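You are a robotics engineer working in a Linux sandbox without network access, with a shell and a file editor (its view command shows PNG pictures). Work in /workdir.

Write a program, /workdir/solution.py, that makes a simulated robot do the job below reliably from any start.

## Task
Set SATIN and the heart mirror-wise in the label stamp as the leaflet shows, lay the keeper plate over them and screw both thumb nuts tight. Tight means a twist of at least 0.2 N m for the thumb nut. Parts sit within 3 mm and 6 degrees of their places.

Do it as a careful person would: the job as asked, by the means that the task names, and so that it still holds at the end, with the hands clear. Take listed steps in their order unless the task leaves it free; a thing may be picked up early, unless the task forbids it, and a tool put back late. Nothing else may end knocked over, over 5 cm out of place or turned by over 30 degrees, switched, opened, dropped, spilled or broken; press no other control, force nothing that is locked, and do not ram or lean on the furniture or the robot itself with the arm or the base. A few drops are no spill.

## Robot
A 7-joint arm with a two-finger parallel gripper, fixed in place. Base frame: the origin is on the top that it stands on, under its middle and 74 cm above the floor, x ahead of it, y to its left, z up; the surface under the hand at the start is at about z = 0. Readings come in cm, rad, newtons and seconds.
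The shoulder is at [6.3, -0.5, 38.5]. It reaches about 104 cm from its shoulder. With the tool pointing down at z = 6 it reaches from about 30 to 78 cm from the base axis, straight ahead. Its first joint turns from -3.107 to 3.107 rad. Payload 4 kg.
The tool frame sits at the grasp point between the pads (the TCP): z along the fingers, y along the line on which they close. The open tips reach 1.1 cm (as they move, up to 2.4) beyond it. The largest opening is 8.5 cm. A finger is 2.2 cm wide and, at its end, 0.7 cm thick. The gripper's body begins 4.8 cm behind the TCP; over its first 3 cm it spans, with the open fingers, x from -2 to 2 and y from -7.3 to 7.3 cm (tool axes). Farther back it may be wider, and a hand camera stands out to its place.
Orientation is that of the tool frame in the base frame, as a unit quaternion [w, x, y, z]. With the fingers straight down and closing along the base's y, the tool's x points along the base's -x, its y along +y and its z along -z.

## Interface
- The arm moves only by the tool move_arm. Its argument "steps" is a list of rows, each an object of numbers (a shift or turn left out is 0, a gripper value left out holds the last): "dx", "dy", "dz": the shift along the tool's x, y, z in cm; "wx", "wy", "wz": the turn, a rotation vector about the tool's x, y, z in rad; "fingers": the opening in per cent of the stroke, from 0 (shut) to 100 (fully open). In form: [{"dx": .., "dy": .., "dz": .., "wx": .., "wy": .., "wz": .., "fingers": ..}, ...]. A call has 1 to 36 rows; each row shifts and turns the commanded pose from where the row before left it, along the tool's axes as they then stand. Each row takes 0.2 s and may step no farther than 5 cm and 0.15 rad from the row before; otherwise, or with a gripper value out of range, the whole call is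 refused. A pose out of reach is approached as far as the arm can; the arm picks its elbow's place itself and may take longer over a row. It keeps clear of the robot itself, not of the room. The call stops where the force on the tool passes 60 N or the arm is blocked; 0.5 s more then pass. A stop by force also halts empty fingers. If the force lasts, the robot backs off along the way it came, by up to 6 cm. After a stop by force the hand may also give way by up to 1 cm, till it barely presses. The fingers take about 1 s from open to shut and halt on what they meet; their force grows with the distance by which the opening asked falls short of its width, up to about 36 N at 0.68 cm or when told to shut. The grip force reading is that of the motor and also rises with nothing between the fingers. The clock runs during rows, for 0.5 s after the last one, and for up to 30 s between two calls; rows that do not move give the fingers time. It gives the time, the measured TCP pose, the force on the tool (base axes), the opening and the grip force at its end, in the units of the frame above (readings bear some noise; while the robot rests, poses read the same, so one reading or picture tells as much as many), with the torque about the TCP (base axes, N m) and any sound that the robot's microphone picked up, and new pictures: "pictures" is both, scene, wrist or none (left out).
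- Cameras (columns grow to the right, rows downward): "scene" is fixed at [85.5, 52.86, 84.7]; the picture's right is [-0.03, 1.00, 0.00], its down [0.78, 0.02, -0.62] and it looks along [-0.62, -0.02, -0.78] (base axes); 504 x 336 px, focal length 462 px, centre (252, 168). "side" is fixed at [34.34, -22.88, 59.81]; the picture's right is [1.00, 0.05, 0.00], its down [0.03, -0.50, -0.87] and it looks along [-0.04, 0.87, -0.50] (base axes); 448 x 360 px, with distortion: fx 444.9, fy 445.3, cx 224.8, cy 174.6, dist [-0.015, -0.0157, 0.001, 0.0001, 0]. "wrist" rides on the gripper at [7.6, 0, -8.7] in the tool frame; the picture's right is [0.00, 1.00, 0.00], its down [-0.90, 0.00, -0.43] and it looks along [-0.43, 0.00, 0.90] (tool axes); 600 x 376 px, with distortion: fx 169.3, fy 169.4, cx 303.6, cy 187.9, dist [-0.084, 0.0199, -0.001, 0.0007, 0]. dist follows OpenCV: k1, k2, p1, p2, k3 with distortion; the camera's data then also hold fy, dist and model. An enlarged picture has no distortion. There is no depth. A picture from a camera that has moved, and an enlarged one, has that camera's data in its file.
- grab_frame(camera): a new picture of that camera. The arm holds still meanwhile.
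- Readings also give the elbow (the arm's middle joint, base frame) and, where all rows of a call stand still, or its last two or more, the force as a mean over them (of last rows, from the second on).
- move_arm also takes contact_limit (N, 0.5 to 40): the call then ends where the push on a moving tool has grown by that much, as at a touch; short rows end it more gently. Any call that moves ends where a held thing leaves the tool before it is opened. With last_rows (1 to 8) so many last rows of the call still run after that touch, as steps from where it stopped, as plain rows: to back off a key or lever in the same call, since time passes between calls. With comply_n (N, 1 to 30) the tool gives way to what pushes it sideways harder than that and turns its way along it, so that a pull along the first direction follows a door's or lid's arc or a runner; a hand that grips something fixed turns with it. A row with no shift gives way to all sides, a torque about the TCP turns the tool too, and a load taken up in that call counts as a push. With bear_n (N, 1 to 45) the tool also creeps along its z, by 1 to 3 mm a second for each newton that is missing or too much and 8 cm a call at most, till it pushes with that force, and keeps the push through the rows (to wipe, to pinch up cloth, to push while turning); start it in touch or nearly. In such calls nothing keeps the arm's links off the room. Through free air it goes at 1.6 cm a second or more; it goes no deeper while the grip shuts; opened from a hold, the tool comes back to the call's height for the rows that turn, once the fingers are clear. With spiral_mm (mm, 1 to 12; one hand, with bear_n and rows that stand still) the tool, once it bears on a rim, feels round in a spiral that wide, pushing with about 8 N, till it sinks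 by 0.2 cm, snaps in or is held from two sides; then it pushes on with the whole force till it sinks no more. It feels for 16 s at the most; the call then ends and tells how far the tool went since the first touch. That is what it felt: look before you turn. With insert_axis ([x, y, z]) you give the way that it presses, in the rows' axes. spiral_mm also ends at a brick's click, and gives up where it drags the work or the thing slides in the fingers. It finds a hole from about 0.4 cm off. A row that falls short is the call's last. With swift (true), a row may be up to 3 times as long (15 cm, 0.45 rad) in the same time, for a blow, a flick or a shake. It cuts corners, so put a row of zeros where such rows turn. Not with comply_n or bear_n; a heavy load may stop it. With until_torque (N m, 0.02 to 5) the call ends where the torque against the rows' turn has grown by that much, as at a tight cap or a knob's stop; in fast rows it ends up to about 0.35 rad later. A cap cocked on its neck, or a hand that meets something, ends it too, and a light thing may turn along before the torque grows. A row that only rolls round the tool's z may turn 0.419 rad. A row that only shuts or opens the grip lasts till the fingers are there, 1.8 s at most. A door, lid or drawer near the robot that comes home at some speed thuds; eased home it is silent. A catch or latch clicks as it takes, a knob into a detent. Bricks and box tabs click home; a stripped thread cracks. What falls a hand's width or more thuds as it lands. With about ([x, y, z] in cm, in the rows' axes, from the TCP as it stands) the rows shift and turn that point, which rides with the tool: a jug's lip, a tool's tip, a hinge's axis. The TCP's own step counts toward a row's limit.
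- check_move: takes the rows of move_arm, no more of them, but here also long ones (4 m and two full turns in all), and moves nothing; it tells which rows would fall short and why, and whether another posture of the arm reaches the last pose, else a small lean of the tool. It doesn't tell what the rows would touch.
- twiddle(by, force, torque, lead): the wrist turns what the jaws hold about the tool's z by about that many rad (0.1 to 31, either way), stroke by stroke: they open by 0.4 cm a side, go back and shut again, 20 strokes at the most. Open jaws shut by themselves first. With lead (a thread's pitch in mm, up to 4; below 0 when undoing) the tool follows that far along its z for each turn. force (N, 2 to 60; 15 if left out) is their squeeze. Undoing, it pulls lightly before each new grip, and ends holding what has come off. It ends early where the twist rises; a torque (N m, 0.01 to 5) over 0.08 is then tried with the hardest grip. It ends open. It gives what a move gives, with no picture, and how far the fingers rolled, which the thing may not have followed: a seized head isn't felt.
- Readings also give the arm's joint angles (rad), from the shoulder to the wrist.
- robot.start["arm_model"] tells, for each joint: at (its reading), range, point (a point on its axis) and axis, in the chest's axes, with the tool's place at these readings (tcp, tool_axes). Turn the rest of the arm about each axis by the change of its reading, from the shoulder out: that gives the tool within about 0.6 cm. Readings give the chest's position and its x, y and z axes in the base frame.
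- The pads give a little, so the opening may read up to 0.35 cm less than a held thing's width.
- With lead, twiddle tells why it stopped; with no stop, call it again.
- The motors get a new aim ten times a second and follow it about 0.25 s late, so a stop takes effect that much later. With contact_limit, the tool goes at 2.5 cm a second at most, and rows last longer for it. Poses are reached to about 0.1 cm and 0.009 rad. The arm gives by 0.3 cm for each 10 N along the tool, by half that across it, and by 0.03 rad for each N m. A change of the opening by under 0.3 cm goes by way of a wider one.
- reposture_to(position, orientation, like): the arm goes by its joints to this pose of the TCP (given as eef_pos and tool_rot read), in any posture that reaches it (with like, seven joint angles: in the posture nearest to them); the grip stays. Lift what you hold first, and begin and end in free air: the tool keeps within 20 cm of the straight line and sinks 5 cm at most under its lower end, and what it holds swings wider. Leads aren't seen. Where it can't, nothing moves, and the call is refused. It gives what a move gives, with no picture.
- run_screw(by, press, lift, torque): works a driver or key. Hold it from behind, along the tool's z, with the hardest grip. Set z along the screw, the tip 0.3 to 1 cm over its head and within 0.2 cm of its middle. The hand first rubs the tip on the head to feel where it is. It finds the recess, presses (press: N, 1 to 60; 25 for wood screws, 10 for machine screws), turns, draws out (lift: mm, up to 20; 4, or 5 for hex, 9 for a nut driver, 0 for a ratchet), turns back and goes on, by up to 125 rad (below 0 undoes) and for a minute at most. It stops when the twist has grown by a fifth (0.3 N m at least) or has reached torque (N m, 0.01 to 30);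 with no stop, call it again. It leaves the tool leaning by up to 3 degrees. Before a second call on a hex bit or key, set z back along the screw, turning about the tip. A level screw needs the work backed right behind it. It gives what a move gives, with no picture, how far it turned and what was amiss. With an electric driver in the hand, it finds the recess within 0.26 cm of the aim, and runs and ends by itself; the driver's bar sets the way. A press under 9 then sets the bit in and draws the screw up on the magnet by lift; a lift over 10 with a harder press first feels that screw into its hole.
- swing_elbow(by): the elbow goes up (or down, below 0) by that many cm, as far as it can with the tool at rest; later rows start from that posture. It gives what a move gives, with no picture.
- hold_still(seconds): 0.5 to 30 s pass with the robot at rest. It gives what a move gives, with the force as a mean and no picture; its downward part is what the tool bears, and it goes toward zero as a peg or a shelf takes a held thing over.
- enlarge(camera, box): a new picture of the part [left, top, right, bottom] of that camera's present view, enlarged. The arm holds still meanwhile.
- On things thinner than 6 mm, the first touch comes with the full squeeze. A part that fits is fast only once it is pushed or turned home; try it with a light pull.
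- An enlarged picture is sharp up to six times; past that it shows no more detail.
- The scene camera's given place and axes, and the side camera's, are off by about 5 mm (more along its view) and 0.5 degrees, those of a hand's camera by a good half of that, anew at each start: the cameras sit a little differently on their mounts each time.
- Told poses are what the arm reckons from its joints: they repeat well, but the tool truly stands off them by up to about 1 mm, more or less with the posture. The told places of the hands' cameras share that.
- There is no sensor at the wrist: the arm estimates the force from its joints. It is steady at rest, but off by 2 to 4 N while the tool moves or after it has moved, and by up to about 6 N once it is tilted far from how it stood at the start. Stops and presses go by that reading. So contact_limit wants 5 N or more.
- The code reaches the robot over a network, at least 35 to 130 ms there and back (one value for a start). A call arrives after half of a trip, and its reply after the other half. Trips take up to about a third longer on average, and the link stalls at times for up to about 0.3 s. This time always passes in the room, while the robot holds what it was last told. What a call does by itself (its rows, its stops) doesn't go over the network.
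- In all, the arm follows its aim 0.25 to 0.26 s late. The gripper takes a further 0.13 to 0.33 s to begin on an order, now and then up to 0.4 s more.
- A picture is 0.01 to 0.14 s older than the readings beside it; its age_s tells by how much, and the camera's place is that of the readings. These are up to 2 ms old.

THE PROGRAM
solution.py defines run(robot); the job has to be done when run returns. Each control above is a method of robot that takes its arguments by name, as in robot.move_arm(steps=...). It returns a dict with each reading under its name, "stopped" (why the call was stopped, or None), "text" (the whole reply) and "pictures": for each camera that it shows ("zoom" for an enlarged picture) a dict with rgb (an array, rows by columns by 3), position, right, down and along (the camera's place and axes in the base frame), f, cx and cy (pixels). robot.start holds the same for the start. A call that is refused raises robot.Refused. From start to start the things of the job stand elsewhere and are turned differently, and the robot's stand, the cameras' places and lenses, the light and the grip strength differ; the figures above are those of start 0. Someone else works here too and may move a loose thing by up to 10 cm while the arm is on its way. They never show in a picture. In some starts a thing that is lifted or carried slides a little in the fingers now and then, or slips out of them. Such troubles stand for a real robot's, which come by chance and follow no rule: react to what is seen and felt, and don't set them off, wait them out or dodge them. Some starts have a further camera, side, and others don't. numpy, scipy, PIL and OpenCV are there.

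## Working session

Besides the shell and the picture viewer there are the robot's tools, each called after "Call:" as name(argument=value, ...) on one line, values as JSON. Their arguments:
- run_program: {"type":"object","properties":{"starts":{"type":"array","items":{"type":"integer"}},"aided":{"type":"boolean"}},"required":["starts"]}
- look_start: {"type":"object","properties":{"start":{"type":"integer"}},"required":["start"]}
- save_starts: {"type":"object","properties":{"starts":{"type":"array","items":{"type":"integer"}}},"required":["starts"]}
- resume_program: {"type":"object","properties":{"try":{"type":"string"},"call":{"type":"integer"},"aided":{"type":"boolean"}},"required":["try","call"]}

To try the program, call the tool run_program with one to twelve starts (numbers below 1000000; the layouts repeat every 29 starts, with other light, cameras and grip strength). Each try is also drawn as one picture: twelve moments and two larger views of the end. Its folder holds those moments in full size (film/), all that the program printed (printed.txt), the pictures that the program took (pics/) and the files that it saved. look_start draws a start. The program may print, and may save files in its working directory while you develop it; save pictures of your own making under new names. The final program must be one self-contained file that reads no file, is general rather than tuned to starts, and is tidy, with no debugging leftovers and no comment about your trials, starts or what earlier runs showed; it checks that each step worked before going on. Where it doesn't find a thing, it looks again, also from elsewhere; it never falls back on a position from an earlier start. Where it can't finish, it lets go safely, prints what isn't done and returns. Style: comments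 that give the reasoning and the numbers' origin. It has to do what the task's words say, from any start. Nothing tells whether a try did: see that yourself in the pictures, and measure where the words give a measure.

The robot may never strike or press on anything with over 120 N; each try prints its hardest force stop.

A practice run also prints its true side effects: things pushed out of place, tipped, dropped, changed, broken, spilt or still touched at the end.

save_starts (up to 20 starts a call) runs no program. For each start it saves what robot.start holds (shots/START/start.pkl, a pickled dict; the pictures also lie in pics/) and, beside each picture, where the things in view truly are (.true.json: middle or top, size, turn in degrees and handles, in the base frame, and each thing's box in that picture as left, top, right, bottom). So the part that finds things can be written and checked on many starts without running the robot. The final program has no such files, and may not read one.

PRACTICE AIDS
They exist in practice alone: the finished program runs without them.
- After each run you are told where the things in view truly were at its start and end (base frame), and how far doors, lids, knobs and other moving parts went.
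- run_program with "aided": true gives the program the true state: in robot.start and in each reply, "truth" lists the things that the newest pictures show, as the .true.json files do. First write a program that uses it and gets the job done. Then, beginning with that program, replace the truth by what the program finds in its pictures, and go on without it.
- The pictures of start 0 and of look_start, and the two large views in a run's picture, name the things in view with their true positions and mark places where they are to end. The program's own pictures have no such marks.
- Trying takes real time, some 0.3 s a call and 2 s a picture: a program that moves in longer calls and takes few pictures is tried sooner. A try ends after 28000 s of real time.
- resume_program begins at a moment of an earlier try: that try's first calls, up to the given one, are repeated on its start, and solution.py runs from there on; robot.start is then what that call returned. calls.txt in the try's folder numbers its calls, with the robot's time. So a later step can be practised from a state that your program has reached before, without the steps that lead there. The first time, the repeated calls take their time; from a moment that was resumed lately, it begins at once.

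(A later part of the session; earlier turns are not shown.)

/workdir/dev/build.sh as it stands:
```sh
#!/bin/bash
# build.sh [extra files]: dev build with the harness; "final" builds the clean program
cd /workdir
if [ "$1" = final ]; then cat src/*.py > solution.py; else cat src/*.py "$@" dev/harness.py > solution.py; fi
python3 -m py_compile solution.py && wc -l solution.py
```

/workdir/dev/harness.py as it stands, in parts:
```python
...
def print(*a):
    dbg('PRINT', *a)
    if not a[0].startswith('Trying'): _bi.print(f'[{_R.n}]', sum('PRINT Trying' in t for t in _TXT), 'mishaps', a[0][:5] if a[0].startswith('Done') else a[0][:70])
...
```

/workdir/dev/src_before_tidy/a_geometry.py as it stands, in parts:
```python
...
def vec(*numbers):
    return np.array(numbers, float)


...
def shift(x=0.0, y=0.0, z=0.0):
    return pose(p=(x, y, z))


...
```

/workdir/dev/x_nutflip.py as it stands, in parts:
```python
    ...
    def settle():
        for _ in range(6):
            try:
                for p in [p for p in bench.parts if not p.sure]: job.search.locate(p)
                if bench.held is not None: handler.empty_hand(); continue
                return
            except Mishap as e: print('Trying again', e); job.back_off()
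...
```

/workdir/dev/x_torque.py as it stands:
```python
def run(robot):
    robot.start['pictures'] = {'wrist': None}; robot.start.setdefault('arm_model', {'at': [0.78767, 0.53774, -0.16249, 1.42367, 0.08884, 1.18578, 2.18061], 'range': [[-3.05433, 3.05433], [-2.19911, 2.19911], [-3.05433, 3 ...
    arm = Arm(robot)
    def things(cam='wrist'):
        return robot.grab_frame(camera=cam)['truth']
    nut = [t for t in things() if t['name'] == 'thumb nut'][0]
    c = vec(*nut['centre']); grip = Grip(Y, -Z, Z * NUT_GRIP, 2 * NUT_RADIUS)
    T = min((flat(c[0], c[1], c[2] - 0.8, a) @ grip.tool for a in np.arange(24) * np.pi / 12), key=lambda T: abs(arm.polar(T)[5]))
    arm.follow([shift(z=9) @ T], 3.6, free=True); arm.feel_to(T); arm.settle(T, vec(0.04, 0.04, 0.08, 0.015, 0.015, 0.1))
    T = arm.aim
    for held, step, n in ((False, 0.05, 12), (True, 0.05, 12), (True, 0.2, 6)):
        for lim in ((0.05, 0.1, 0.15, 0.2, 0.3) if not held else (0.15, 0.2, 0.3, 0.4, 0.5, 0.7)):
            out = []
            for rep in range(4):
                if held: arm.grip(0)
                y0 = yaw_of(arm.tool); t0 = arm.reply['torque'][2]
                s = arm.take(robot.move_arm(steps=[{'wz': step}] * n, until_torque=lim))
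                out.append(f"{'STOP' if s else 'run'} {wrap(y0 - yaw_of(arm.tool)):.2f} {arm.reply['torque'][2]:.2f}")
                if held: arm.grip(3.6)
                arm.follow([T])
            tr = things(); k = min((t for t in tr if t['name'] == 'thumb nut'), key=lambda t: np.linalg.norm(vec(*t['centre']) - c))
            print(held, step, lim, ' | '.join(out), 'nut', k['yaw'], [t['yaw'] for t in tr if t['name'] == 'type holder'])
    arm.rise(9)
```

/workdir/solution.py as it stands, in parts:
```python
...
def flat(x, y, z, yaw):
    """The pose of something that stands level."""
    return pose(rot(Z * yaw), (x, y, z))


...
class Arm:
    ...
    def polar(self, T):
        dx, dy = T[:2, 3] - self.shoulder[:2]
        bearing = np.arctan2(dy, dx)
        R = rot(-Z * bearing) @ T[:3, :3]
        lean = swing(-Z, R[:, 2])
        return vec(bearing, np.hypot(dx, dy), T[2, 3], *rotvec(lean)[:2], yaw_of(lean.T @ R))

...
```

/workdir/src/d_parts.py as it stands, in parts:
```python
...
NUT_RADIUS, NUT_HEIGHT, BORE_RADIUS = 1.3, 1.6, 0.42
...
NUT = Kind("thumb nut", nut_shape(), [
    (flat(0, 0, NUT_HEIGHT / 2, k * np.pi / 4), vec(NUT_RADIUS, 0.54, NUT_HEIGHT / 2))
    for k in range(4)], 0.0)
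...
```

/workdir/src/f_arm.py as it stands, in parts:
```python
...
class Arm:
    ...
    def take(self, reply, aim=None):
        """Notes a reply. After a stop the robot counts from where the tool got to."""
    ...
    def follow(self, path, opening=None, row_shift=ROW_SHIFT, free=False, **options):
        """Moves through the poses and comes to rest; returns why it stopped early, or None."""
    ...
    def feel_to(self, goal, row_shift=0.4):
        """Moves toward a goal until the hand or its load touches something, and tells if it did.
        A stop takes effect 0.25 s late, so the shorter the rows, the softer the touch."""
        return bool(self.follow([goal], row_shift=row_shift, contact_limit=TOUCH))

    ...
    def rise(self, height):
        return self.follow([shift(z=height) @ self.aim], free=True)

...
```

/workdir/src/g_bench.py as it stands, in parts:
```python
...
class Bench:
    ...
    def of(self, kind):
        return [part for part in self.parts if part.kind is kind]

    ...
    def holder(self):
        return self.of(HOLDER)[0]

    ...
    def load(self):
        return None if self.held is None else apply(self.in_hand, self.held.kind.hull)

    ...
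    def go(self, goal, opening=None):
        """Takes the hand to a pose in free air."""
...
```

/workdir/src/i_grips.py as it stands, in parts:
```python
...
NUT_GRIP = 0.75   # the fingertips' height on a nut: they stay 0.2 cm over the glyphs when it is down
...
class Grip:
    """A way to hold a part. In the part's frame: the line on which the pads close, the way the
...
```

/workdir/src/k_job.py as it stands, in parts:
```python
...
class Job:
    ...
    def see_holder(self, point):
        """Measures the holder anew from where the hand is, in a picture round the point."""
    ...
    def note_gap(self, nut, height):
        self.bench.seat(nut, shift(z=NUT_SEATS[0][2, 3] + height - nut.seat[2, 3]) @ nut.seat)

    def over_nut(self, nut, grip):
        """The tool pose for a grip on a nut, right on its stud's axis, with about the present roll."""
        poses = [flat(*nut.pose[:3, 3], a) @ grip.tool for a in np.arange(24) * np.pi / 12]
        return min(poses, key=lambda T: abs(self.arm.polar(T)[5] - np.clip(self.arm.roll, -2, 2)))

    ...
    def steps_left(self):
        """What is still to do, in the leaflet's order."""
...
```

```bash
cd /workdir && ls runs/030_start1030; grep -n twiddle runs/030_start1030/calls.txt | cut -c1-300; tail -5 runs/030_start1030/calls.txt | cut -c1-300; cat runs/038_start1030/printed.txt; ls runs | head -100 | tr '\n' ' '
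```

```text
calls.txt
film
film.png
pics
printed.txt
solution.py
293:293 538.8 s twiddle
306:306 616.9 s twiddle
317:317 691.8 s twiddle
332:332 770.6 s twiddle
342:342 806.3 s twiddle
352:352 854.3 s twiddle
362:362 890.2 s twiddle
372:372 938.6 s twiddle
387:387 988.2 s twiddle
402:402 1023.6 s twiddle
412:412 1073.0 s twiddle
422:422 1100.5 s twiddle
434:434 1130.5 s twiddle
435 1131.7 s move_arm
436 1133.1 s move_arm
437 1133.2 s enlarge
438 1134.7 s move_arm
439 1136.7 s move_arm
False 0.05 0.05 STOP 0.57 0.13 | STOP 0.22 0.00 | STOP 0.34 0.12 | STOP 0.08 0.03 nut -54.0 [129.0]
False 0.05 0.1 STOP 0.18 -0.04 | run 0.59 -0.07 | run 0.60 -0.14 | STOP 0.30 0.01 nut -54.0 [129.0]
False 0.05 0.15 run 0.60 0.02 | run 0.60 -0.09 | run 0.60 -0.03 | run 0.60 -0.03 nut -54.0 [129.0]
False 0.05 0.2 run 0.60 -0.12 | run 0.60 0.02 | run 0.61 -0.04 | run 0.59 -0.03 nut -54.0 [129.0]
False 0.05 0.3 run 0.60 0.07 | run 0.60 -0.04 | run 0.60 -0.03 | run 0.59 -0.12 nut -54.0 [129.0]
True 0.05 0.15 STOP 0.01 -0.10 | STOP 0.01 -0.12 | STOP 0.04 -0.07 | STOP 0.01 -0.10 nut -54.0 [129.0]
True 0.05 0.2 STOP 0.01 0.17 | STOP 0.01 -0.10 | STOP 0.03 -0.01 | STOP 0.01 -0.11 nut -54.0 [129.0]
True 0.05 0.3 STOP 0.05 -0.01 | run 0.59 0.20 | STOP 0.05 0.01 | STOP 0.05 -0.10 nut -54.0 [129.0]
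True 0.05 0.4 run 0.59 0.32 | run 0.59 0.42 | run 0.59 0.25 | run 0.59 0.30 nut -55.0 [129.0]
True 0.05 0.5 run 0.59 0.26 | run 0.59 0.42 | run 0.59 0.30 | run 0.60 0.20 nut -56.0 [129.0]
True 0.05 0.7 run 0.59 0.23 | run 0.59 0.25 | run 0.59 0.22 | run 0.59 0.23 nut -57.0 [129.0]
True 0.2 0.15 STOP 0.07 -0.07 | STOP 0.01 -0.01 | STOP 0.02 0.02 | STOP 0.18 -0.14 nut -57.0 [129.0]
True 0.2 0.2 STOP 0.63 0.14 | STOP 0.06 -0.16 | STOP 0.62 -0.03 | run 1.20 0.07 nut -57.0 [129.0]
True 0.2 0.3 run 1.20 -0.06 | run 1.19 -0.05 | run 1.20 -0.09 | STOP 0.88 0.08 nut -57.0 [129.0]
True 0.2 0.4 run 1.20 -0.11 | run 1.20 -0.09 | run 1.20 -0.06 | run 1.20 0.00 nut -58.0 [129.0]
True 0.2 0.5 run 1.20 -0.17 | run 1.21 0.03 | run 1.20 -0.06 | run 1.20 0.01 nut -58.0 [129.0]
True 0.2 0.7 run 1.20 0.07 | run 1.20 -0.13 | run 1.20 0.00 | run 1.20 -0.11 nut -58.0 [129.0]
002_start1 004_start0 005_start0 006_start10 006_start25 006_start5 006_start6 007_start25 007_start6 008_start3 009_start0 009_start1 009_start10 009_start12 009_start13 009_start18 009_start20 009_start23 009_start25 009_start26 009_start4 009_start5 010_start16 010_start2 011_start15 011_start2 011_start7 012_start15 012_start2 012_start7 013_start15 013_start2 014_start0 014_start1 014_start15 014_start17 014_start19 014_start22 014_start27 014_start3 014_start6 015_start1 015_start10 015_start13 015_start16 015_start18 015_start2 015_start20 015_start23 015_start25 015_start26 015_start3 015_start5 016_start10 016_start11 016_start14 016_start18 016_start20 016_start21 016_start24 016_start25 016_start28 016_start5 016_start8 016_start9 017_start1000 017_start1001 017_start1002 017_start1003 017_start1004 017_start1005 017_start1006 017_start1007 017_start1008 017_start1009 017_start1010 017_start1011 018_start1011 019_start1011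 021_start1011 022_start1011 023_start1008 024_start2000 024_start2001 024_start2003 024_start2005 024_start2008 025_start2000 025_start2001 025_start2003 025_start2005 026_start1012 026_start1013 026_start1014 026_start1015 026_start1016 026_start1017 026_start1018 026_start1019 026_start1020 
```

```bash
cd /workdir && for d in runs/01[4567]_* runs/02[456]_*; do if [ -f $d/log.txt ]; then echo "$(grep -o 'grasp_force=[0-9.]*' $d/log.txt | cut -d= -f2 | sort -n | awk '{a[NR]=$1} END {print a[int(NR*0.9)]}') $d $(wc -l < $d/log.txt)"; fi; done | sort -n | awk 'NR<=14 || NR>=48' ; grep twiddle runs/016_start10/log.txt | cut -c1-420
```

```text
0.1 runs/015_start20 52
0.1 runs/015_start25 92
0.1 runs/024_start2000 395
20.8 runs/015_start23 421
20.9 runs/014_start6 345
21.7 runs/015_start2 570
21.7 runs/016_start25 594
21.8 runs/014_start22 331
21.8 runs/015_start10 482
21.8 runs/016_start10 449
22.8 runs/016_start9 475
22.9 runs/015_start16 407
23.8 runs/016_start18 445
24.0 runs/015_start18 275
285 twiddle {'by': 14.0, 'force': 15, 'torque': 0.3, 'lead': 1.25} clock=518.3 eef_pos=[48.57, 8.74, 8.9] force=[0.8, -0.6, 0.9] torque=[0.12, 0.14, -0.01] grip_width=3.82 grasp_force=0.0 stopped=None joint angles=[0.417, 0.806, 0.339, 1.915, -0.545, 0.515, -0.604]
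300 twiddle {'by': 14.0, 'force': 15, 'torque': 0.3, 'lead': 1.25} clock=598.4 eef_pos=[50.23, 22.05, 8.94] force=[0.8, 0.0, 0.5] torque=[-0.03, -0.05, -0.01] grip_width=3.82 grasp_force=0.0 stopped=None joint angles=[0.798, 0.918, 0.553, 1.707, -0.696, 0.723, -1.84]
312 twiddle {'by': 9.660221692809134, 'force': 15, 'torque': 0.3, 'lead': 1.25} clock=662.1 eef_pos=[50.22, 22.04, 8.66] force=[0.4, -1.3, -0.1] torque=[0.25, 0.08, -0.14] grip_width=3.94 grasp_force=0.0 stopped=None joint angles=[0.766, 0.906, 0.496, 1.714, -0.644, 0.681, -1.731]
327 twiddle {'by': 8.499400538605867, 'force': 15, 'torque': 0.3, 'lead': 1.25} clock=726.7 eef_pos=[48.54, 8.8, 8.7] force=[1.2, 0.3, -0.5] torque=[0.06, 0.16, 0.06] grip_width=3.82 grasp_force=0.1 stopped=None joint angles=[0.36, 0.796, 0.227, 1.918, -0.358, 0.459, -0.78]
342 twiddle {'by': 5.0, 'force': 60, 'torque': 0.3, 'lead': 1.25} clock=767.7 eef_pos=[48.59, 8.78, 8.64] force=[0.2, 0.1, -0.5] torque=[-0.08, 0.05, -0.18] grip_width=3.82 grasp_force=0.1 stopped=None joint angles=[0.632, 0.881, 0.654, 1.927, -0.895, 0.648, -2.033]
352 twiddle {'by': 5.0, 'force': 60, 'torque': 0.3, 'lead': 1.25} clock=815.5 eef_pos=[50.23, 22.05, 8.62] force=[0.6, -0.8, -0.4] torque=[0.07, -0.01, -0.01] grip_width=3.78 grasp_force=0.0 stopped=None joint angles=[0.527, 0.866, 0.112, 1.691, -0.157, 0.595, -0.597]
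362 twiddle {'by': 5.0, 'force': 60, 'torque': 0.3, 'lead': 1.25} clock=853.0 eef_pos=[48.55, 8.72, 8.5] force=[-0.4, -0.4, -0.3] torque=[0.08, -0.04, -0.11] grip_width=3.98 grasp_force=0.0 stopped=None joint angles=[0.595, 0.869, 0.595, 1.92, -0.827, 0.618, -1.833]
376 twiddle {'by': 5.0, 'force': 60, 'torque': 0.3, 'lead': 1.25} clock=905.6 eef_pos=[50.21, 22.03, 8.57] force=[1.1, -1.0, -0.8] torque=[0.25, 0.08, -0.05] grip_width=3.82 grasp_force=0.1 stopped=None joint angles=[0.527, 0.866, 0.11, 1.696, -0.162, 0.588, -0.595]
386 twiddle {'by': 5.0, 'force': 60, 'torque': 0.3, 'lead': 1.25} clock=942.9 eef_pos=[48.58, 8.77, 8.41] force=[0.3, -0.9, -0.8] torque=[0.02, 0.18, 0.13] grip_width=3.74 grasp_force=0.0 stopped=None joint angles=[0.6, 0.871, 0.595, 1.923, -0.836, 0.609, -1.824]
401 twiddle {'by': 5.0, 'force': 60, 'torque': 0.3, 'lead': 1.25} clock=1005.1 eef_pos=[50.24, 22.04, 8.43] force=[0.2, -0.8, -0.3] torque=[0.09, 0.12, 0.01] grip_width=3.98 grasp_force=0.1 stopped=the twist at the wrist rose to the torque asked for joint angles=[0.51, 0.869, 0.082, 1.691, -0.119, 0.588, -0.501]
412 twiddle {'by': 5.0, 'force': 60, 'torque': 0.3, 'lead': 1.25} clock=1049.9 eef_pos=[48.56, 8.79, 8.42] force=[1.0, -0.2, -1.1] torque=[0.07, 0.24, 0.03] grip_width=3.98 grasp_force=0.1 stopped=the twist at the wrist rose to the torque asked for joint angles=[0.278, 0.798, 0.11, 1.908, -0.178, 0.445, -0.429]
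422 twiddle {'by': 5.0, 'force': 60, 'torque': 0.3, 'lead': 1.25} clock=1078.0 eef_pos=[48.62, 8.76, 8.37] force=[1.2, -0.9, -1.0] torque=[0.09, 0.14, -0.17] grip_width=3.82 grasp_force=0.0 stopped=the twist at the wrist rose to the torque asked for joint angles=[0.283, 0.801, 0.122, 1.902, -0.199, 0.454, -0.449]
434 twiddle {'by': 5.0, 'force': 60, 'torque': 0.3, 'lead': 1.25} clock=1129.8 eef_pos=[50.25, 22.06, 8.41] force=[0.5, -0.6, -1.3] torque=[0.13, -0.05, -0.21] grip_width=3.78 grasp_force=0.1 stopped=None joint angles=[0.824, 0.939, 0.59, 1.707, -0.738, 0.73, -2.028]
444 twiddle {'by': 5.0, 'force': 60, 'torque': 0.3, 'lead': 1.25} clock=1169.1 eef_pos=[50.32, 21.24, 8.45] force=[0.0, -0.7, -1.0] torque=[0.0, 0.01, -0.03] grip_width=3.74 grasp_force=0.0 stopped=the twist at the wrist rose to the torque asked for joint angles=[0.759, 0.915, 0.499, 1.71, -0.628, 0.688, -1.721]
```

```bash
cd /workdir && ls runs/017_start1003 runs/026_start1012; for d in runs/01[456]_*; do if [ -f $d/log.txt ]; then echo "$(grep -o 'grasp_force=[0-9.]*' $d/log.txt | cut -d= -f2 | sort -n | awk '{a[NR]=$1} END {print a[int(NR*0.9)]}') $d $(wc -l < $d/log.txt)"; fi; done | sort -n | tail -22
```

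```text
runs/017_start1003:
calls.txt
film
film.png
pics
printed.txt
solution.py

runs/026_start1012:
calls.txt
film
film.png
pics
printed.txt
solution.py
23.8 runs/016_start18 445
24.0 runs/015_start18 275
25.8 runs/016_start21 422
26.7 runs/015_start5 602
26.8 runs/016_start5 492
26.9 runs/014_start15 329
27.9 runs/016_start11 436
29.8 runs/014_start3 484
29.8 runs/015_start3 386
29.8 runs/016_start14 454
32.8 runs/015_start26 353
32.8 runs/016_start20 438
32.9 runs/016_start24 425
33.6 runs/014_start17 125
34.9 runs/014_start27 433
35.0 runs/014_start0 123
36.9 runs/015_start13 394
37.8 runs/016_start8 414
38.8 runs/016_start28 452
39.6 runs/014_start19 165
40.8 runs/015_start1 448
40.9 runs/014_start1 536
```

```bash
cd /workdir && cat > dev/x_snug.py <<'EOF'


import builtins as _b2
_old_withdraw = Job.withdraw
def _withdraw(self):
    bench, arm = self.bench, self.arm
    robot = arm.robot
    if not self.steps_left():
        nuts = bench.of(NUT)
        def yaws():
            tr = robot.grab_frame(camera='scene')['truth'] + robot.grab_frame(camera='wrist')['truth']
            out = []
            for nut in nuts:
                k = min((t for t in tr if t['name'] == 'thumb nut'), key=lambda t: np.linalg.norm(vec(*t['centre']) - nut.middle))
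                out.append(k['yaw'] if np.linalg.norm(vec(*k['centre']) - nut.middle) < 3 else None)
            h = [t for t in tr if t['name'] == 'type holder']
            return out, h and (h[0]['yaw'], h[0]['centre'][:2])
        _b2.print('before', yaws())
        for rnd in range(2):
            for i, nut in enumerate(nuts):
                grip = Grip(Y, -Z, Z * NUT_GRIP, 2 * NUT_RADIUS)
                bench.go(shift(z=5.5) @ self.over_nut(nut, grip))
                self.see_holder(bench.holder.middle)
                self.note_gap(nut, 0)
                T = self.over_nut(nut, grip)
                arm.grip(grip.width + 1)
                arm.feel_to(T); arm.settle(T, vec(0.04, 0.04, 0.08, 0.015, 0.015, 0.1))
                T = arm.aim
                base = []
                if rnd == 0:
                    for k in range(6):
                        arm.take(robot.move_arm(steps=[{'wz': 0.05}] * 2)); base.append(arm.reply['torque'][2])
                    arm.follow([T])
                arm.grip(0); g = arm.reply['grasp_force']
                held = []
                for k in range(8):
                    s = arm.take(robot.move_arm(steps=[{'wz': 0.05}] * 2, until_torque=0.5)); held.append(arm.reply['torque'][2])
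                    if s: held.append(9.0)
                arm.grip(grip.width + 1)
                arm.rise(5.5)
                _b2.print(i, 'grip', g, 'base', base and round(float(np.mean(base)), 2), 'held', held, round(float(np.mean(held[2:])), 2), yaws())
    _old_withdraw(self)
Job.withdraw = _withdraw
EOF
dev/build.sh dev/x_snug.py
```

```text
2590 solution.py
```

Call:
run_program(starts=[23,6,10,1], aided=true)

```text
start 23: the program ran to its end; ended at 1249 s after 542 calls; force stops 0; side effects: none; picture: runs/039_start23/film.png
truly, at the start (base frame, cm): type holder middle [36.9, 55.8, 3.9], turned -83.0 degrees; letter s block middle [-4.4, 44.6, 2.7], turned 72.0 degrees; letter a block middle [49.4, 58.6, 2.7], turned -33.0 degrees; letter t block middle [8.3, 42.6, 2.7], turned -63.0 degrees; letter i block middle [26.4, 65.7, 2.7], turned -23.0 degrees; letter n block middle [24.2, 59.7, 2.7], turned 114.0 degrees; heart block middle [2.5, 31.5, 1.6], turned -44.0 degrees; keeper plate middle [39.3, 76.7, 2.7], turned 45.0 degrees; thumb nut middle [28.9, 40.5, 2.0], turned -165.0 degrees; thumb nut middle [19.5, 66.7, 2.0], turned 76.0 degrees
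truly, at the end (base frame, cm): type holder middle [36.8, 55.8, 3.9], turned -83.0 degrees; letter s block middle [37.3, 51.7, 4.3], turned 97.0 degrees; letter a block middle [37.1, 53.3, 4.3], turned -83.0 degrees; letter t block middle [36.9, 54.9, 4.3], turned -83.0 degrees; letter i block middle [36.7, 56.5, 4.3], turned -83.0 degrees; letter n block middle [36.6, 58.1, 4.3], turned 96.0 degrees; heart block middle [36.4, 59.7, 4.3], turned -84.0 degrees; keeper plate middle [36.7, 55.9, 5.0], turned 96.0 degrees; thumb nut middle [36.1, 62.4, 6.1], turned -178.0 degrees; thumb nut middle [37.6, 49.1, 6.1], turned 26.0 degrees; stamp kit board middle [20.2, 67.5, 1.2], turned 45.0 degrees; stamp leaflet middle [7.2, 80.5, 14.5], turned 45.0 degrees; teal scrunchie middle [68.8, 80.8, 1.4], its own corners [[67.9, 78.1, 1.5], [71.7, 80.3, 1.3], [68.8, 83.6, 1.3], [66.1, 79.9, 1.4]], 71% lying open; small dish middle [71.8, 83.8, 0.5], turned 45.0 degrees
before ([28.0, -178.0], (-83.0, [36.8, 55.8]))
0 grip 20.6 base -0.05 held [0.14, 0.34, 0.05, 0.09, 0.02, -0.12, 0.02, 0.3] 0.06 ([27.0, -178.0], (-83.0, [36.8, 55.8]))
1 grip 20.8 base -0.06 held [0.01, 0.09, -0.01, 0.21, 0.12, 0.23, 0.21, 0.03] 0.13 ([27.0, -178.0], (-83.0, [36.8, 55.8]))
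0 grip 21.0 base [] held [-0.02, 0.1, -0.03, -0.16, 0.17, 0.23, 0.08, 0.22] 0.09 ([26.0, -178.0], (-83.0, [36.8, 55.8]))
1 grip 20.9 base [] held [0.08, 0.0, -0.15, 0.23, 0.42, 0.12, 0.11, 0.19] 0.15 ([26.0, -178.0], (-83.0, [36.8, 55.8]))
[542] 1 mishaps Done:

start 6: the program ran to its end; ended at 1269 s after 553 calls; force stops 0; side effects: none; picture: runs/039_start6/film.png
truly, at the start (base frame, cm): type holder middle [48.1, 3.6, 3.9], turned -135.0 degrees; letter s block middle [74.0, 11.9, 2.7], turned 178.0 degrees; letter a block middle [61.5, 16.7, 2.7], turned 43.0 degrees; letter t block middle [81.1, 20.8, 2.7], turned 111.0 degrees; letter i block middle [63.5, 31.0, 2.7], turned -146.0 degrees; letter n block middle [40.7, 11.9, 2.7], turned -172.0 degrees; heart block middle [52.5, 25.1, 2.7], turned 2.0 degrees; keeper plate middle [37.4, -14.1, 2.7], turned -135.0 degrees; thumb nut middle [59.5, -2.2, 2.0], turned -8.0 degrees; thumb nut middle [20.5, -12.2, 2.0], turned 86.0 degrees; stamp leaflet middle [69.5, -18.1, 14.5], turned -135.0 degrees; stamp kit board middle [56.5, -5.0, 1.2], turned -135.0 degrees
truly, at the end (base frame, cm): type holder middle [48.1, 3.5, 3.9], turned -135.0 degrees; letter s block middle [45.2, 0.7, 4.3], turned -136.0 degrees; letter a block middle [46.4, 1.8, 4.3], turned -135.0 degrees; letter t block middle [47.5, 2.9, 4.3], turned -135.0 degrees; letter i block middle [48.6, 4.1, 4.3], turned -135.0 degrees; letter n block middle [49.8, 5.2, 4.3], turned -135.0 degrees; heart block middle [50.9, 6.3, 4.3], turned -135.0 degrees; keeper plate middle [48.1, 3.5, 5.0], turned -136.0 degrees; thumb nut middle [52.9, 8.2, 6.1], turned 20.0 degrees; thumb nut middle [43.4, -1.2, 6.1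], turned 36.0 degrees; stamp kit board middle [56.5, -5.0, 1.2], turned -135.0 degrees; stamp leaflet middle [69.5, -18.1, 14.5], turned -135.0 degrees; red scrunchie middle [79.5, 35.6, 1.4], its own corners [[79.0, 38.4, 1.4], [76.7, 35.6, 1.3], [79.9, 32.7, 1.3], [82.3, 35.2, 1.4]], 71% lying open; ribbon reel middle [85.8, 29.3, 1.5], turned -135.0 degrees
before ([36.0, 24.0], (-135.0, [48.1, 3.5]))
0 grip 20.7 base 0.06 held [0.15, -0.01, 0.19, 0.37, 0.24, 0.22, 0.27, 0.16] 0.24 ([36.0, 24.0], (-135.0, [48.1, 3.5]))
1 grip 20.6 base 0.05 held [0.37, 0.3, 0.27, 0.18, 0.2, 0.22, 0.18, 0.18] 0.2 ([36.0, 22.0], (-135.0, [48.1, 3.5]))
0 grip 21.0 base [] held [0.18, -0.1, 0.23, 0.36, 0.32, 0.12, 0.22, 0.19] 0.24 ([36.0, 22.0], (-135.0, [48.1, 3.5]))
1 grip 20.6 base [] held [0.38, 0.23, 0.22, 0.18, 0.24, 0.19, -0.05, 0.09] 0.14 ([36.0, 20.0], (-135.0, [48.1, 3.5]))
[553] 0 mishaps Done:

start 10: the program ran to its end; ended at 1268 s after 523 calls; force stops 0; side effects: none; picture: runs/039_start10/film.png
truly, at the start (base frame, cm): type holder middle [49.5, 15.4, 3.9], turned 83.0 degrees; letter s block middle [39.1, 26.1, 2.7], turned -113.0 degrees; letter a block middle [24.1, 27.1, 1.4], turned -171.0 degrees; letter t block middle [58.4, 30.2, 2.7], turned -26.0 degrees; letter i block middle [58.0, 35.6, 2.7], turned -19.0 degrees; letter n block middle [38.6, 35.5, 2.7], turned 131.0 degrees; heart block middle [39.8, 12.3, 2.7], turned 15.0 degrees; keeper plate middle [82.1, 25.0, 2.7], turned -1.0 degrees; thumb nut middle [81.6, 11.4, 2.0], turned 33.0 degrees; thumb nut middle [58.0, 13.6, 2.0], turned -116.0 degrees; ribbon reel middle [18.6, 30.0, 1.5], turned 0.0 degrees; hair pin tin middle [10.4, 30.0, 1.4], turned 0.0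 degrees; order tray middle [14.5, 25.5, 0.6], turned 0.0 degrees; red scrunchie middle [18.6, 21.0, 1.4], its own corners [[16.9, 18.7, 1.4], [20.5, 19.0, 1.3], [20.3, 23.4, 1.3], [16.9, 23.3, 1.4]], 72% lying open; pink hair claw middle [10.4, 21.0, 1.9], turned 0.0 degrees; left window handle middle [26.5, 67.9, 60.7], turned to 0.0 degrees (shut 0.0, open 90.0)
truly, at the end (base frame, cm): type holder middle [49.5, 15.4, 3.9], turned 83.0 degrees; letter s block middle [50.0, 19.4, 4.3], turned -97.0 degrees; letter a block middle [49.8, 17.8, 4.3], turned 83.0 degrees; letter t block middle [49.6, 16.2, 4.3], turned 83.0 degrees; letter i block middle [49.4, 14.7, 4.3], turned 83.0 degrees; letter n block middle [49.2, 13.1, 4.3], turned 83.0 degrees; heart block middle [49.0, 11.4, 4.3], turned 83.0 degrees; keeper plate middle [49.5, 15.3, 5.0], turned 82.0 degrees; thumb nut middle [48.6, 8.7, 6.1], turned 30.0 degrees; thumb nut middle [50.3, 22.0, 6.1], turned -110.0 degrees; stamp kit board middle [62.2, 32.4, 1.2], turned -1.0 degrees; red scrunchie middle [18.6, 21.0, 1.4], its own corners [[16.9, 18.7, 1.4], [20.5, 19.0, 1.3], [20.3, 23.4, 1.3], [16.9, 23.3, 1.4]], 72% lying open; ribbon reel middle [18.6, 30.0, 1.5], turned 0.0 degrees; order tray middle [14.5, 25.5, 0.6], turned 0.0 degrees; pink hair claw middle [10.4, 21.0, 1.9], turned 0.0 degrees
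truly, parts that move: left window handle turns from 0 (shut) to 90 (open) degrees: 0 at the start, 0 to 0 on the way, 0 at the end
before ([-108.0, 30.0], (83.0, [49.5, 15.4]))
0 grip 22.0 base -0.04 held [0.15, 0.11, 0.16, 0.02, 0.05, -0.05, 0.09, 0.23] 0.08 ([-109.0, 30.0], (83.0, [49.5, 15.4]))
1 grip 21.6 base -0.08 held [-0.02, -0.03, -0.03, 0.18, 0.3, 0.17, 0.12, 0.04] 0.13 ([-109.0, 30.0], (83.0, [49.5, 15.4]))
0 grip 22.1 base [] held [0.12, 0.09, -0.03, 0.05, -0.01, -0.09, -0.16, 0.32] 0.01 ([-110.0, 30.0], (83.0, [49.5, 15.4]))
1 grip 22.1 base [] held [-0.02, -0.03, -0.08, 0.23, 0.3, 0.1, 0.23, -0.02] 0.13 ([-110.0, 30.0], (83.0, [49.5, 15.4]))
[523] 0 mishaps Done:

start 1: the program ran to its end; ended at 1142 s after 525 calls; force stops 0; side effects: none; picture: runs/039_start1/film.png
truly, at the start (base frame, cm): type holder middle [34.8, 7.4, 3.8], turned 136.0 degrees; letter s block middle [61.3, 33.7, 2.7], turned -162.0 degrees; letter a block middle [45.5, -1.5, 2.7], turned 133.0 degrees; letter t block middle [60.5, 10.1, 2.7], turned -94.0 degrees; letter i block middle [71.7, 32.3, 2.7], turned -26.0 degrees; letter n block middle [39.6, 16.1, 2.7], turned 41.0 degrees; heart block middle [64.3, 19.2, 2.7], turned 82.0 degrees; keeper plate middle [38.5, -13.1, 2.7], turned -135.0 degrees; thumb nut middle [46.8, -13.9, 2.0], turned 31.0 degrees; thumb nut middle [45.0, 9.8, 2.0], turned -46.0 degrees; stamp leaflet middle [70.6, -16.9, 14.5], turned -135.0 degrees; stamp kit board middle [57.6, -3.9, 1.2], turned -135.0 degrees
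truly, at the end (base frame, cm): type holder middle [53.9, 0.2, 3.9], turned 136.0 degrees; letter s block middle [51.0, 3.0, 4.3], turned 136.0 degrees; letter a block middle [52.1, 1.9, 4.3], turned 136.0 degrees; letter t block middle [53.2, 0.8, 4.3], turned 136.0 degrees; letter i block middle [54.4, -0.3, 4.3], turned -44.0 degrees; letter n block middle [55.5, -1.4, 4.3], turned -44.0 degrees; heart block middle [56.7, -2.6, 4.3], turned 136.0 degrees; keeper plate middle [53.8, 0.3, 5.0], turned 135.0 degrees; thumb nut middle [58.7, -4.5, 6.1], turned 14.0 degrees; thumb nut middle [49.1, 4.9, 6.1], turned -31.0 degrees; stamp kit board middle [57.6, -3.9, 1.2], turned -135.0 degrees; stamp leaflet middle [70.6, -16.9, 14.5], turned -135.0 degrees
before ([-23.0, 14.0], (136.0, [53.9, 0.2]))
0 grip 40.3 base 0.02 held [0.23, 0.68, 0.66, 0.36, 0.37, 0.22, 0.16, 0.11] 0.31 ([-30.0, 14.0], (136.0, [53.9, 0.2]))
1 grip 40.5 base 0.01 held [0.42, 0.38, 0.27, 0.23, 0.04, -0.01, 0.46, 0.69] 0.28 ([-31.0, 14.0], (136.0, [53.9, 0.2]))
0 grip 41.1 base [] held [-0.11, 0.35, 0.33, 0.34, 0.33, 0.08, 0.18, -0.04] 0.2 ([-31.0, 14.0], (136.0, [53.9, 0.2]))
1 grip 40.8 base [] held [0.4, 0.3, 0.29, 0.1, -0.18, -0.17, 0.17, 0.62] 0.14 ([-31.0, 14.0], (136.0, [53.9, 0.2]))
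[525] 1 mishaps Done:
```

```bash
cd /workdir; for s in 6 23 10; do echo start $s; grep -n "twiddle\|grab_frame" runs/039_start$s/calls.txt | tail -13 | head -6; done; grep twiddle runs/039_start6/log.txt | cut -c1-75,170-330 | tail -12
```

```text
start 6
441:441 1089.6 s twiddle
451:451 1116.6 s twiddle
461:461 1168.6 s twiddle
465:465 1176.5 s grab_frame
466:466 1176.5 s grab_frame
490:490 1202.6 s grab_frame
start 23
425:425 1088.4 s twiddle
435:435 1118.1 s twiddle
445:445 1144.4 s twiddle
449:449 1147.5 s grab_frame
450:450 1147.6 s grab_frame
473:473 1173.3 s grab_frame
start 10
398:398 1066.8 s twiddle
412:412 1124.8 s twiddle
427:427 1157.3 s twiddle
431:431 1161.1 s grab_frame
432:432 1161.2 s grab_frame
455:455 1188.8 s grab_frame
342 twiddle {'by': 5.0, 'force': 60, 'torque': 0.3, 'lead': 1.25} clock=6798 grasp_force=0.0 stopped=None joint angles=[0.552, 0.908, 0.6, 1.784, -0.775, 0.693, -1.885]
353 twiddle {'by': 5.0, 'force': 60, 'torque': 0.3, 'lead': 1.25} clock=727.75 grasp_force=0.1 stopped=None joint angles=[0.084, 0.737, 0.154, 2.115, -0.311, 0.309, -0.469]
366 twiddle {'by': 5.0, 'force': 60, 'torque': 0.3, 'lead': 1.25} clock=76675 grasp_force=0.1 stopped=None joint angles=[0.377, 0.805, 0.581, 2.129, -0.976, 0.497, -1.672]
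377 twiddle {'by': 5.0, 'force': 60, 'torque': 0.3, 'lead': 1.25} clock=814.75 grasp_force=0.0 stopped=None joint angles=[0.274, 0.838, 0.154, 1.773, -0.22, 0.539, -0.513]
388 twiddle {'by': 5.0, 'force': 60, 'torque': 0.3, 'lead': 1.25} clock=8505 grasp_force=0.0 stopped=None joint angles=[0.553, 0.915, 0.604, 1.778, -0.78, 0.7, -1.885]
398 twiddle {'by': 5.0, 'force': 60, 'torque': 0.3, 'lead': 1.25} clock=8983.84 grasp_force=0.1 stopped=None joint angles=[0.082, 0.74, 0.152, 2.115, -0.319, 0.309, -0.468]
408 twiddle {'by': 5.0, 'force': 60, 'torque': 0.3, 'lead': 1.25} clock=934.88 grasp_force=0.0 stopped=None joint angles=[0.552, 0.918, 0.606, 1.778, -0.787, 0.702, -1.874]
420 twiddle {'by': 5.0, 'force': 60, 'torque': 0.3, 'lead': 1.25} clock=982.75 grasp_force=0.0 stopped=the twist at the wrist rose to the torque asked for joint angles=[0.401, 0.822, 0.627, 2.131, -1.037, 0.529, -1.906]
431 twiddle {'by': 5.0, 'force': 60, 'torque': 0.3, 'lead': 1.25} clock=1033.75 grasp_force=0.1 stopped=the twist at the wrist rose to the torque asked for joint angles=[0.517, 0.902, 0.548, 1.778, -0.73, 0.67, -1.733]
441 twiddle {'by': 5.0, 'force': 60, 'torque': 0.3, 'lead': 1.25} clock=1083.69 grasp_force=0.1 stopped=None joint angles=[0.077, 0.742, 0.152, 2.112, -0.325, 0.314, -0.482]
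451 twiddle {'by': 5.0, 'force': 60, 'torque': 0.3, 'lead': 1.25} clock=111.84 grasp_force=0.1 stopped=the twist at the wrist rose to the torque asked for joint angles=[0.309, 0.848, 0.211, 1.768, -0.302, 0.552, -0.658]
461 twiddle {'by': 5.0, 'force': 60, 'torque': 0.3, 'lead': 1.25} clock=116.97 grasp_force=0.1 stopped=the twist at the wrist rose to the torque asked for joint angles=[0.141, 0.749, 0.251, 2.122, -0.565, 0.332, -0.784]
```

```bash
cd /workdir && python3 - <<'EOF'
s = open('dev/x_torque.py').read()
head = s[:s.index("    nut = [t for t in things()")]
body = '''    all_ = things('scene') + things()
    nuts = []
    for t in all_:
        if t['name'] == 'thumb nut' and all(np.linalg.norm(vec(*t['centre']) - c) > 3 for c in nuts): nuts.append(vec(*t['centre']))
    grip = Grip(Y, -Z, Z * NUT_GRIP, 2 * NUT_RADIUS)
    def mean(n=12):
        return float(np.mean([robot.hold_still(seconds=0.5)['torque'][2] for _ in range(n)]))
    for c in nuts:
        T = min((flat(c[0], c[1], c[2] - 0.8, a) @ grip.tool for a in np.arange(24) * np.pi / 12), key=lambda T: abs(arm.polar(T)[5]))
        arm.follow([shift(z=9) @ T], 3.6, free=True); arm.feel_to(T); arm.settle(T, vec(0.04, 0.04, 0.08, 0.015, 0.015, 0.1))
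        T = arm.aim
        base = []
        for k in range(3):
            arm.take(robot.move_arm(steps=[{'wz': 0.04}])); base.append(round(mean(), 2))
        arm.follow([T]); arm.grip(0)
        out = []
        for k in range(28):
            arm.take(robot.move_arm(steps=[{'wz': 0.035}])); w = arm.width; m = mean()
            tr = [t for t in things() if t['name'] == 'thumb nut' and np.linalg.norm(vec(*t['centre']) - c) < 3]
            out.append(f"{m:.2f}/{tr[0]['yaw'] if tr else None:.0f}/{w:.2f}")
        print('base', base, ' '.join(out))
        arm.grip(3.6); arm.rise(9)
'''
open('dev/x_torque2.py', 'w').write(head + body)
EOF
cat src/*.py dev/x_torque2.py > solution.py; python3 -m py_compile solution.py
```

```text
(no output)
```

Call:
resume_program(try="039_start6", call=464, aided=true)

```text
start 6: the program ran to its end; ended at 2055 s after 878 calls; force stops 0; side effects: none; picture: runs/040_start6/film.png
truly, at the start (base frame, cm): type holder middle [48.1, 3.6, 3.9], turned -135.0 degrees; letter s block middle [74.0, 11.9, 2.7], turned 178.0 degrees; letter a block middle [61.5, 16.7, 2.7], turned 43.0 degrees; letter t block middle [81.1, 20.8, 2.7], turned 111.0 degrees; letter i block middle [63.5, 31.0, 2.7], turned -146.0 degrees; letter n block middle [40.7, 11.9, 2.7], turned -172.0 degrees; heart block middle [52.5, 25.1, 2.7], turned 2.0 degrees; keeper plate middle [37.4, -14.1, 2.7], turned -135.0 degrees; thumb nut middle [59.5, -2.2, 2.0], turned -8.0 degrees; thumb nut middle [20.5, -12.2, 2.0], turned 86.0 degrees; stamp leaflet middle [69.5, -18.1, 14.5], turned -135.0 degrees; stamp kit board middle [56.5, -5.0, 1.2], turned -135.0 degrees
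truly, at the end (base frame, cm): type holder middle [48.1, 3.5, 3.9], turned -135.0 degrees; letter s block middle [45.2, 0.6, 4.3], turned -136.0 degrees; letter a block middle [46.4, 1.7, 4.3], turned -135.0 degrees; letter t block middle [47.5, 2.9, 4.3], turned -135.0 degrees; letter i block middle [48.7, 4.0, 4.3], turned -135.0 degrees; letter n block middle [49.8, 5.1, 4.3], turned -135.0 degrees; heart block middle [50.9, 6.2, 4.3], turned -136.0 degrees; keeper plate middle [48.1, 3.4, 5.0], turned -136.0 degrees; thumb nut middle [52.9, 8.2, 6.1], turned 7.0 degrees; thumb nut middle [43.4, -1.3, 6.1], turned 38.0 degrees; stamp kit board middle [56.5, -5.0, 1.2], turned -135.0 degrees; stamp leaflet middle [69.5, -18.1, 14.5], turned -135.0 degrees; teal scrunchie middle [9.0, -17.2, 1.4], its own corners [[9.9, -14.5, 1.5], [6.1, -16.7, 1.3], [9.0, -20.0, 1.3], [11.7, -16.3, 1.4]], 71% lying open
base [-0.06, 0.04, -0.05] -0.01/25/2.57 -0.01/25/2.51 0.01/26/2.48 -0.02/28/2.45 0.05/28/2.39 0.16/27/2.39 0.26/25/2.39 0.16/23/2.39 0.16/21/2.39 0.12/19/2.39 0.12/17/2.45 0.18/15/2.45 0.13/13/2.45 0.17/11/2.45 0.14/10/2.45 0.19/9/2.45 0.18/8/2.48 0.15/7/2.48 0.25/7/2.48 0.27/7/2.51 0.32/7/2.51 0.17/7/2.57 0.18/7/2.57 0.18/7/2.60 0.17/7/2.60 0.12/7/2.60 0.06/7/2.60 0.02/7/2.60
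base [0.13, 0.12, 0.09] 0.09/36/2.57 0.18/36/2.60 0.19/36/2.60 0.01/36/2.60 -0.08/36/2.60 -0.01/36/2.60 -0.09/36/2.60 0.03/36/2.57 -0.00/36/2.57 0.02/37/2.57 -0.07/37/2.51 -0.05/37/2.48 -0.16/38/2.45 0.01/38/2.39 0.18/38/2.39 0.17/38/2.45 0.23/38/2.48 0.20/38/2.48 0.21/38/2.51 0.22/38/2.51 0.20/38/2.57 0.10/38/2.57 0.09/38/2.57 0.07/38/2.60 0.09/38/2.60 -0.01/38/2.60 0.02/38/2.60 0.05/38/2.60
```

Call:
resume_program(try="039_start23", call=448, aided=true)

```text
start 23: the program ran to its end; ended at 2024 s after 883 calls; force stops 0; side effects: none; picture: runs/041_start23/film.png
truly, at the start (base frame, cm): type holder middle [36.9, 55.8, 3.9], turned -83.0 degrees; letter s block middle [-4.4, 44.6, 2.7], turned 72.0 degrees; letter a block middle [49.4, 58.6, 2.7], turned -33.0 degrees; letter t block middle [8.3, 42.6, 2.7], turned -63.0 degrees; letter i block middle [26.4, 65.7, 2.7], turned -23.0 degrees; letter n block middle [24.2, 59.7, 2.7], turned 114.0 degrees; heart block middle [2.5, 31.5, 1.6], turned -44.0 degrees; keeper plate middle [39.3, 76.7, 2.7], turned 45.0 degrees; thumb nut middle [28.9, 40.5, 2.0], turned -165.0 degrees; thumb nut middle [19.5, 66.7, 2.0], turned 76.0 degrees
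truly, at the end (base frame, cm): type holder middle [36.9, 55.8, 3.9], turned -83.0 degrees; letter s block middle [37.3, 51.7, 4.3], turned 97.0 degrees; letter a block middle [37.2, 53.3, 4.3], turned -83.0 degrees; letter t block middle [37.0, 54.9, 4.3], turned -83.0 degrees; letter i block middle [36.8, 56.5, 4.3], turned -83.0 degrees; letter n block middle [36.7, 58.1, 4.3], turned 96.0 degrees; heart block middle [36.5, 59.7, 4.3], turned -84.0 degrees; keeper plate middle [36.8, 55.8, 5.0], turned 96.0 degrees; thumb nut middle [36.1, 62.4, 6.1], turned -175.0 degrees; thumb nut middle [37.7, 49.1, 6.1], turned 23.0 degrees; stamp kit board middle [20.2, 67.5, 1.2], turned 45.0 degrees; stamp leaflet middle [7.2, 80.5, 14.5], turned 45.0 degrees
base [-0.12, -0.09, -0.11] 0.06/-178/2.56 0.06/-178/2.56 0.02/-178/2.56 0.03/-178/2.60 0.03/-178/2.60 0.00/-178/2.60 0.02/-178/2.60 -0.01/-178/2.60 -0.07/-178/2.60 0.06/-178/2.56 -0.11/-177/2.56 -0.13/-177/2.56 -0.05/-177/2.52 -0.10/-176/2.48 -0.21/-176/2.44 -0.10/-176/2.39 0.11/-176/2.39 0.18/-176/2.44 0.15/-176/2.48 0.08/-176/2.48 0.06/-176/2.52 0.17/-176/2.52 0.07/-176/2.56 0.11/-176/2.56 0.07/-176/2.56 -0.01/-176/2.60 -0.03/-176/2.60 0.04/-176/2.60
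base [0.07, 0.04, 0.02] -0.06/29/2.52 -0.15/30/2.48 -0.05/30/2.39 0.03/30/2.39 0.19/29/2.44 0.13/27/2.44 0.18/25/2.44 0.13/24/2.44 0.09/23/2.44 0.08/22/2.48 0.07/21/2.48 0.03/21/2.52 0.11/20/2.52 0.03/20/2.52 0.19/20/2.56 0.04/20/2.56 0.10/20/2.56 0.15/19/2.60 -0.00/19/2.60 -0.02/19/2.60 -0.03/19/2.60 -0.16/19/2.60 -0.04/20/2.56 -0.04/20/2.56 0.03/20/2.56 -0.09/21/2.52 -0.18/22/2.52 0.03/23/2.44
```

```bash
cd /workdir && grep -n "twiddle\|grab_frame" runs/039_start1/calls.txt | tail -13 | head -6; grep twiddle runs/039_start1/log.txt | sed -E 's/force=\[[^]]*\]//; s/joint angles.*//' | cut -c1-260; python3 - <<'EOF'
import json,glob
p=json.load(open('/workdir/runs/039_start1/pics.txt'))
print([t for t in p[-1]['truth'] if t['name']=='thumb nut'])
EOF
```

```text
403:403 971.4 s twiddle
413:413 999.8 s twiddle
423:423 1027.7 s twiddle
427:427 1035.1 s grab_frame
428:428 1035.2 s grab_frame
456:456 1065.1 s grab_frame
305 twiddle {'by': 14.0, 'force': 15, 'torque': 0.3, 'lead': 1.25} clock=506.2 eef_pos=[49.17, 4.84, 9.12]  torque=[0.2, -0.07, 0.09] grip_width=3.81 grasp_force=0.1 stopped=None 
315 twiddle {'by': 14.0, 'force': 15, 'torque': 0.3, 'lead': 1.25} clock=581.7 eef_pos=[58.83, -4.38, 9.05]  torque=[0.09, -0.28, 0.11] grip_width=3.81 grasp_force=0.0 stopped=None 
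330 twiddle {'by': 12.918777578870522, 'force': 15, 'torque': 0.3, 'lead': 1.25} clock=660.4 eef_pos=[58.79, -4.4, 8.78]  torque=[0.22, -0.07, 0.19] grip_width=3.81 grasp_force=0.0 stopped=None 
340 twiddle {'by': 9.024050257639793, 'force': 15, 'torque': 0.3, 'lead': 1.25} clock=719.5 eef_pos=[49.14, 4.88, 8.92]  torque=[0.04, 0.09, 0.04] grip_width=3.88 grasp_force=0.0 stopped=None 
350 twiddle {'by': 5.0, 'force': 60, 'torque': 0.3, 'lead': 1.25} clock=755.8 eef_pos=[58.78, -4.38, 8.65]  torque=[0.14, -0.28, -0.09] grip_width=3.72 grasp_force=0.0 stopped=None 
361 twiddle {'by': 5.0, 'force': 60, 'torque': 0.3, 'lead': 1.25} clock=805.3 eef_pos=[49.14, 4.91, 8.66]  torque=[0.35, 0.08, 0.03] grip_width=3.72 grasp_force=0.1 stopped=None 
371 twiddle {'by': 5.0, 'force': 60, 'torque': 0.3, 'lead': 1.25} clock=840.5 eef_pos=[49.16, 4.84, 8.61]  torque=[0.16, -0.01, -0.02] grip_width=3.6 grasp_force=0.1 stopped=None 
381 twiddle {'by': 5.0, 'force': 60, 'torque': 0.3, 'lead': 1.25} clock=887.6 eef_pos=[58.81, -4.36, 8.58]  torque=[0.27, 0.09, -0.01] grip_width=3.84 grasp_force=0.1 stopped=None 
391 twiddle {'by': 5.0, 'force': 60, 'torque': 0.3, 'lead': 1.25} clock=917.6 eef_pos=[58.82, -4.42, 8.44]  torque=[0.17, 0.2, 0.08] grip_width=3.81 grasp_force=0.1 stopped=the twist at the wrist rose to the torque asked for 
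403 twiddle {'by': 5.0, 'force': 60, 'torque': 0.3, 'lead': 1.25} clock=971.4 eef_pos=[49.17, 4.87, 8.58]  torque=[0.11, -0.14, -0.05] grip_width=3.6 grasp_force=0.2 stopped=the twist at the wrist rose to the torque asked for 
413 twiddle {'by': 5.0, 'force': 60, 'torque': 0.3, 'lead': 1.25} clock=999.8 eef_pos=[49.26, 4.96, 8.5]  torque=[0.31, 0.19, -0.03] grip_width=3.93 grasp_force=0.0 stopped=the twist at the wrist rose to the torque asked for 
423 twiddle {'by': 5.0, 'force': 60, 'torque': 0.3, 'lead': 1.25} clock=1027.7 eef_pos=[58.85, -4.36, 8.42]  torque=[0.15, -0.14, -0.07] grip_width=3.93 grasp_force=0.0 stopped=the twist at the wrist rose to the torque asked for 
[{'name': 'thumb nut', 'centre': [58.7, -4.5, 6.1], 'size': [2.6, 2.6, 1.6], 'yaw': 14.0, 'tilt': 0, 'foot_top_z': [5.3, 6.9]}, {'name': 'thumb nut', 'centre': [49.1, 4.9, 6.1], 'size': [2.6, 2.6, 1.6], 'yaw': -31.0, 'tilt': 0, 'foot_top_z': [5.3, 6.9]}]
```

```bash
cd /workdir && python3 - <<'EOF'
s = open('dev/x_torque.py').read()
head = s[:s.index("    nut = [t for t in things()")]
body = '''    all_ = things('scene') + things()
    nuts = []
    for t in all_:
        if t['name'] == 'thumb nut' and all(np.linalg.norm(vec(*t['centre']) - c) > 3 for c in nuts): nuts.append(vec(*t['centre']))
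    grip = Grip(Y, -Z, Z * NUT_GRIP, 2 * NUT_RADIUS)
    def mean(n=8):
        return float(np.mean([arm.reply['torque'][2]] + [robot.hold_still(seconds=0.5)['torque'][2] for _ in range(n - 1)]))
    def yaw(c):
        return [t for t in things() if t['name'] == 'thumb nut' and np.linalg.norm(vec(*t['centre']) - c) < 3][0]['yaw']
    def take_hold(c):
        T = min((flat(c[0], c[1], c[2] - 0.8, a) @ grip.tool for a in np.arange(24) * np.pi / 12), key=lambda T: abs(arm.polar(T)[5]))
        arm.follow([shift(z=9) @ T], 3.6, free=True)
        y = np.radians(yaw(c)); best = []
        for off in (0, np.pi / 8):
            T = min((flat(c[0], c[1], c[2] - 0.8, y + off + a) @ grip.tool for a in np.arange(8) * np.pi / 4), key=lambda T: abs(arm.polar(T)[5]))
            arm.follow([shift(z=arm.aim[2, 3] - T[2, 3]) @ T]); arm.feel_to(T); arm.settle(T, vec(0.04, 0.04, 0.08, 0.015, 0.015, 0.01))
            arm.grip(0); best.append((arm.width, off, arm.aim)); arm.grip(3.6)
        print('widths', [b[:2] for b in best])
        arm.follow([min(best, key=lambda b: b[0])[2]]); print('open', round(mean(), 2)); arm.grip(0)
    def sweep(c, step, n, top):
        out = []
        for k in range(n):
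            arm.take(robot.move_arm(steps=[{'wz': step}])); m = mean()
            out.append(f"{yaw(c):.0f}:{m:.2f}" + ('*' if arm.width > 2.46 else ''))
            if m > top: break
        print(step, ' '.join(out))
    for i in (0, 1):
        c = nuts[i]
        take_hold(c); sweep(c, 0.035, 14, 0.45); arm.grip(3.6); arm.rise(9)
    c = nuts[0]
    take_hold(c); sweep(c, -0.07, 18, 9); sweep(c, 0.07, 24, 0.5); arm.grip(3.6); arm.rise(9)
    c = nuts[1]
    take_hold(c); sweep(c, -0.07, 18, 9); sweep(c, 0.07, 24, 0.5); arm.grip(3.6); arm.rise(9)
'''
open('dev/x_torque3.py', 'w').write(head + body)
EOF
cat src/*.py dev/x_torque3.py > solution.py; python3 -m py_compile solution.py
```

```text
(no output)
```

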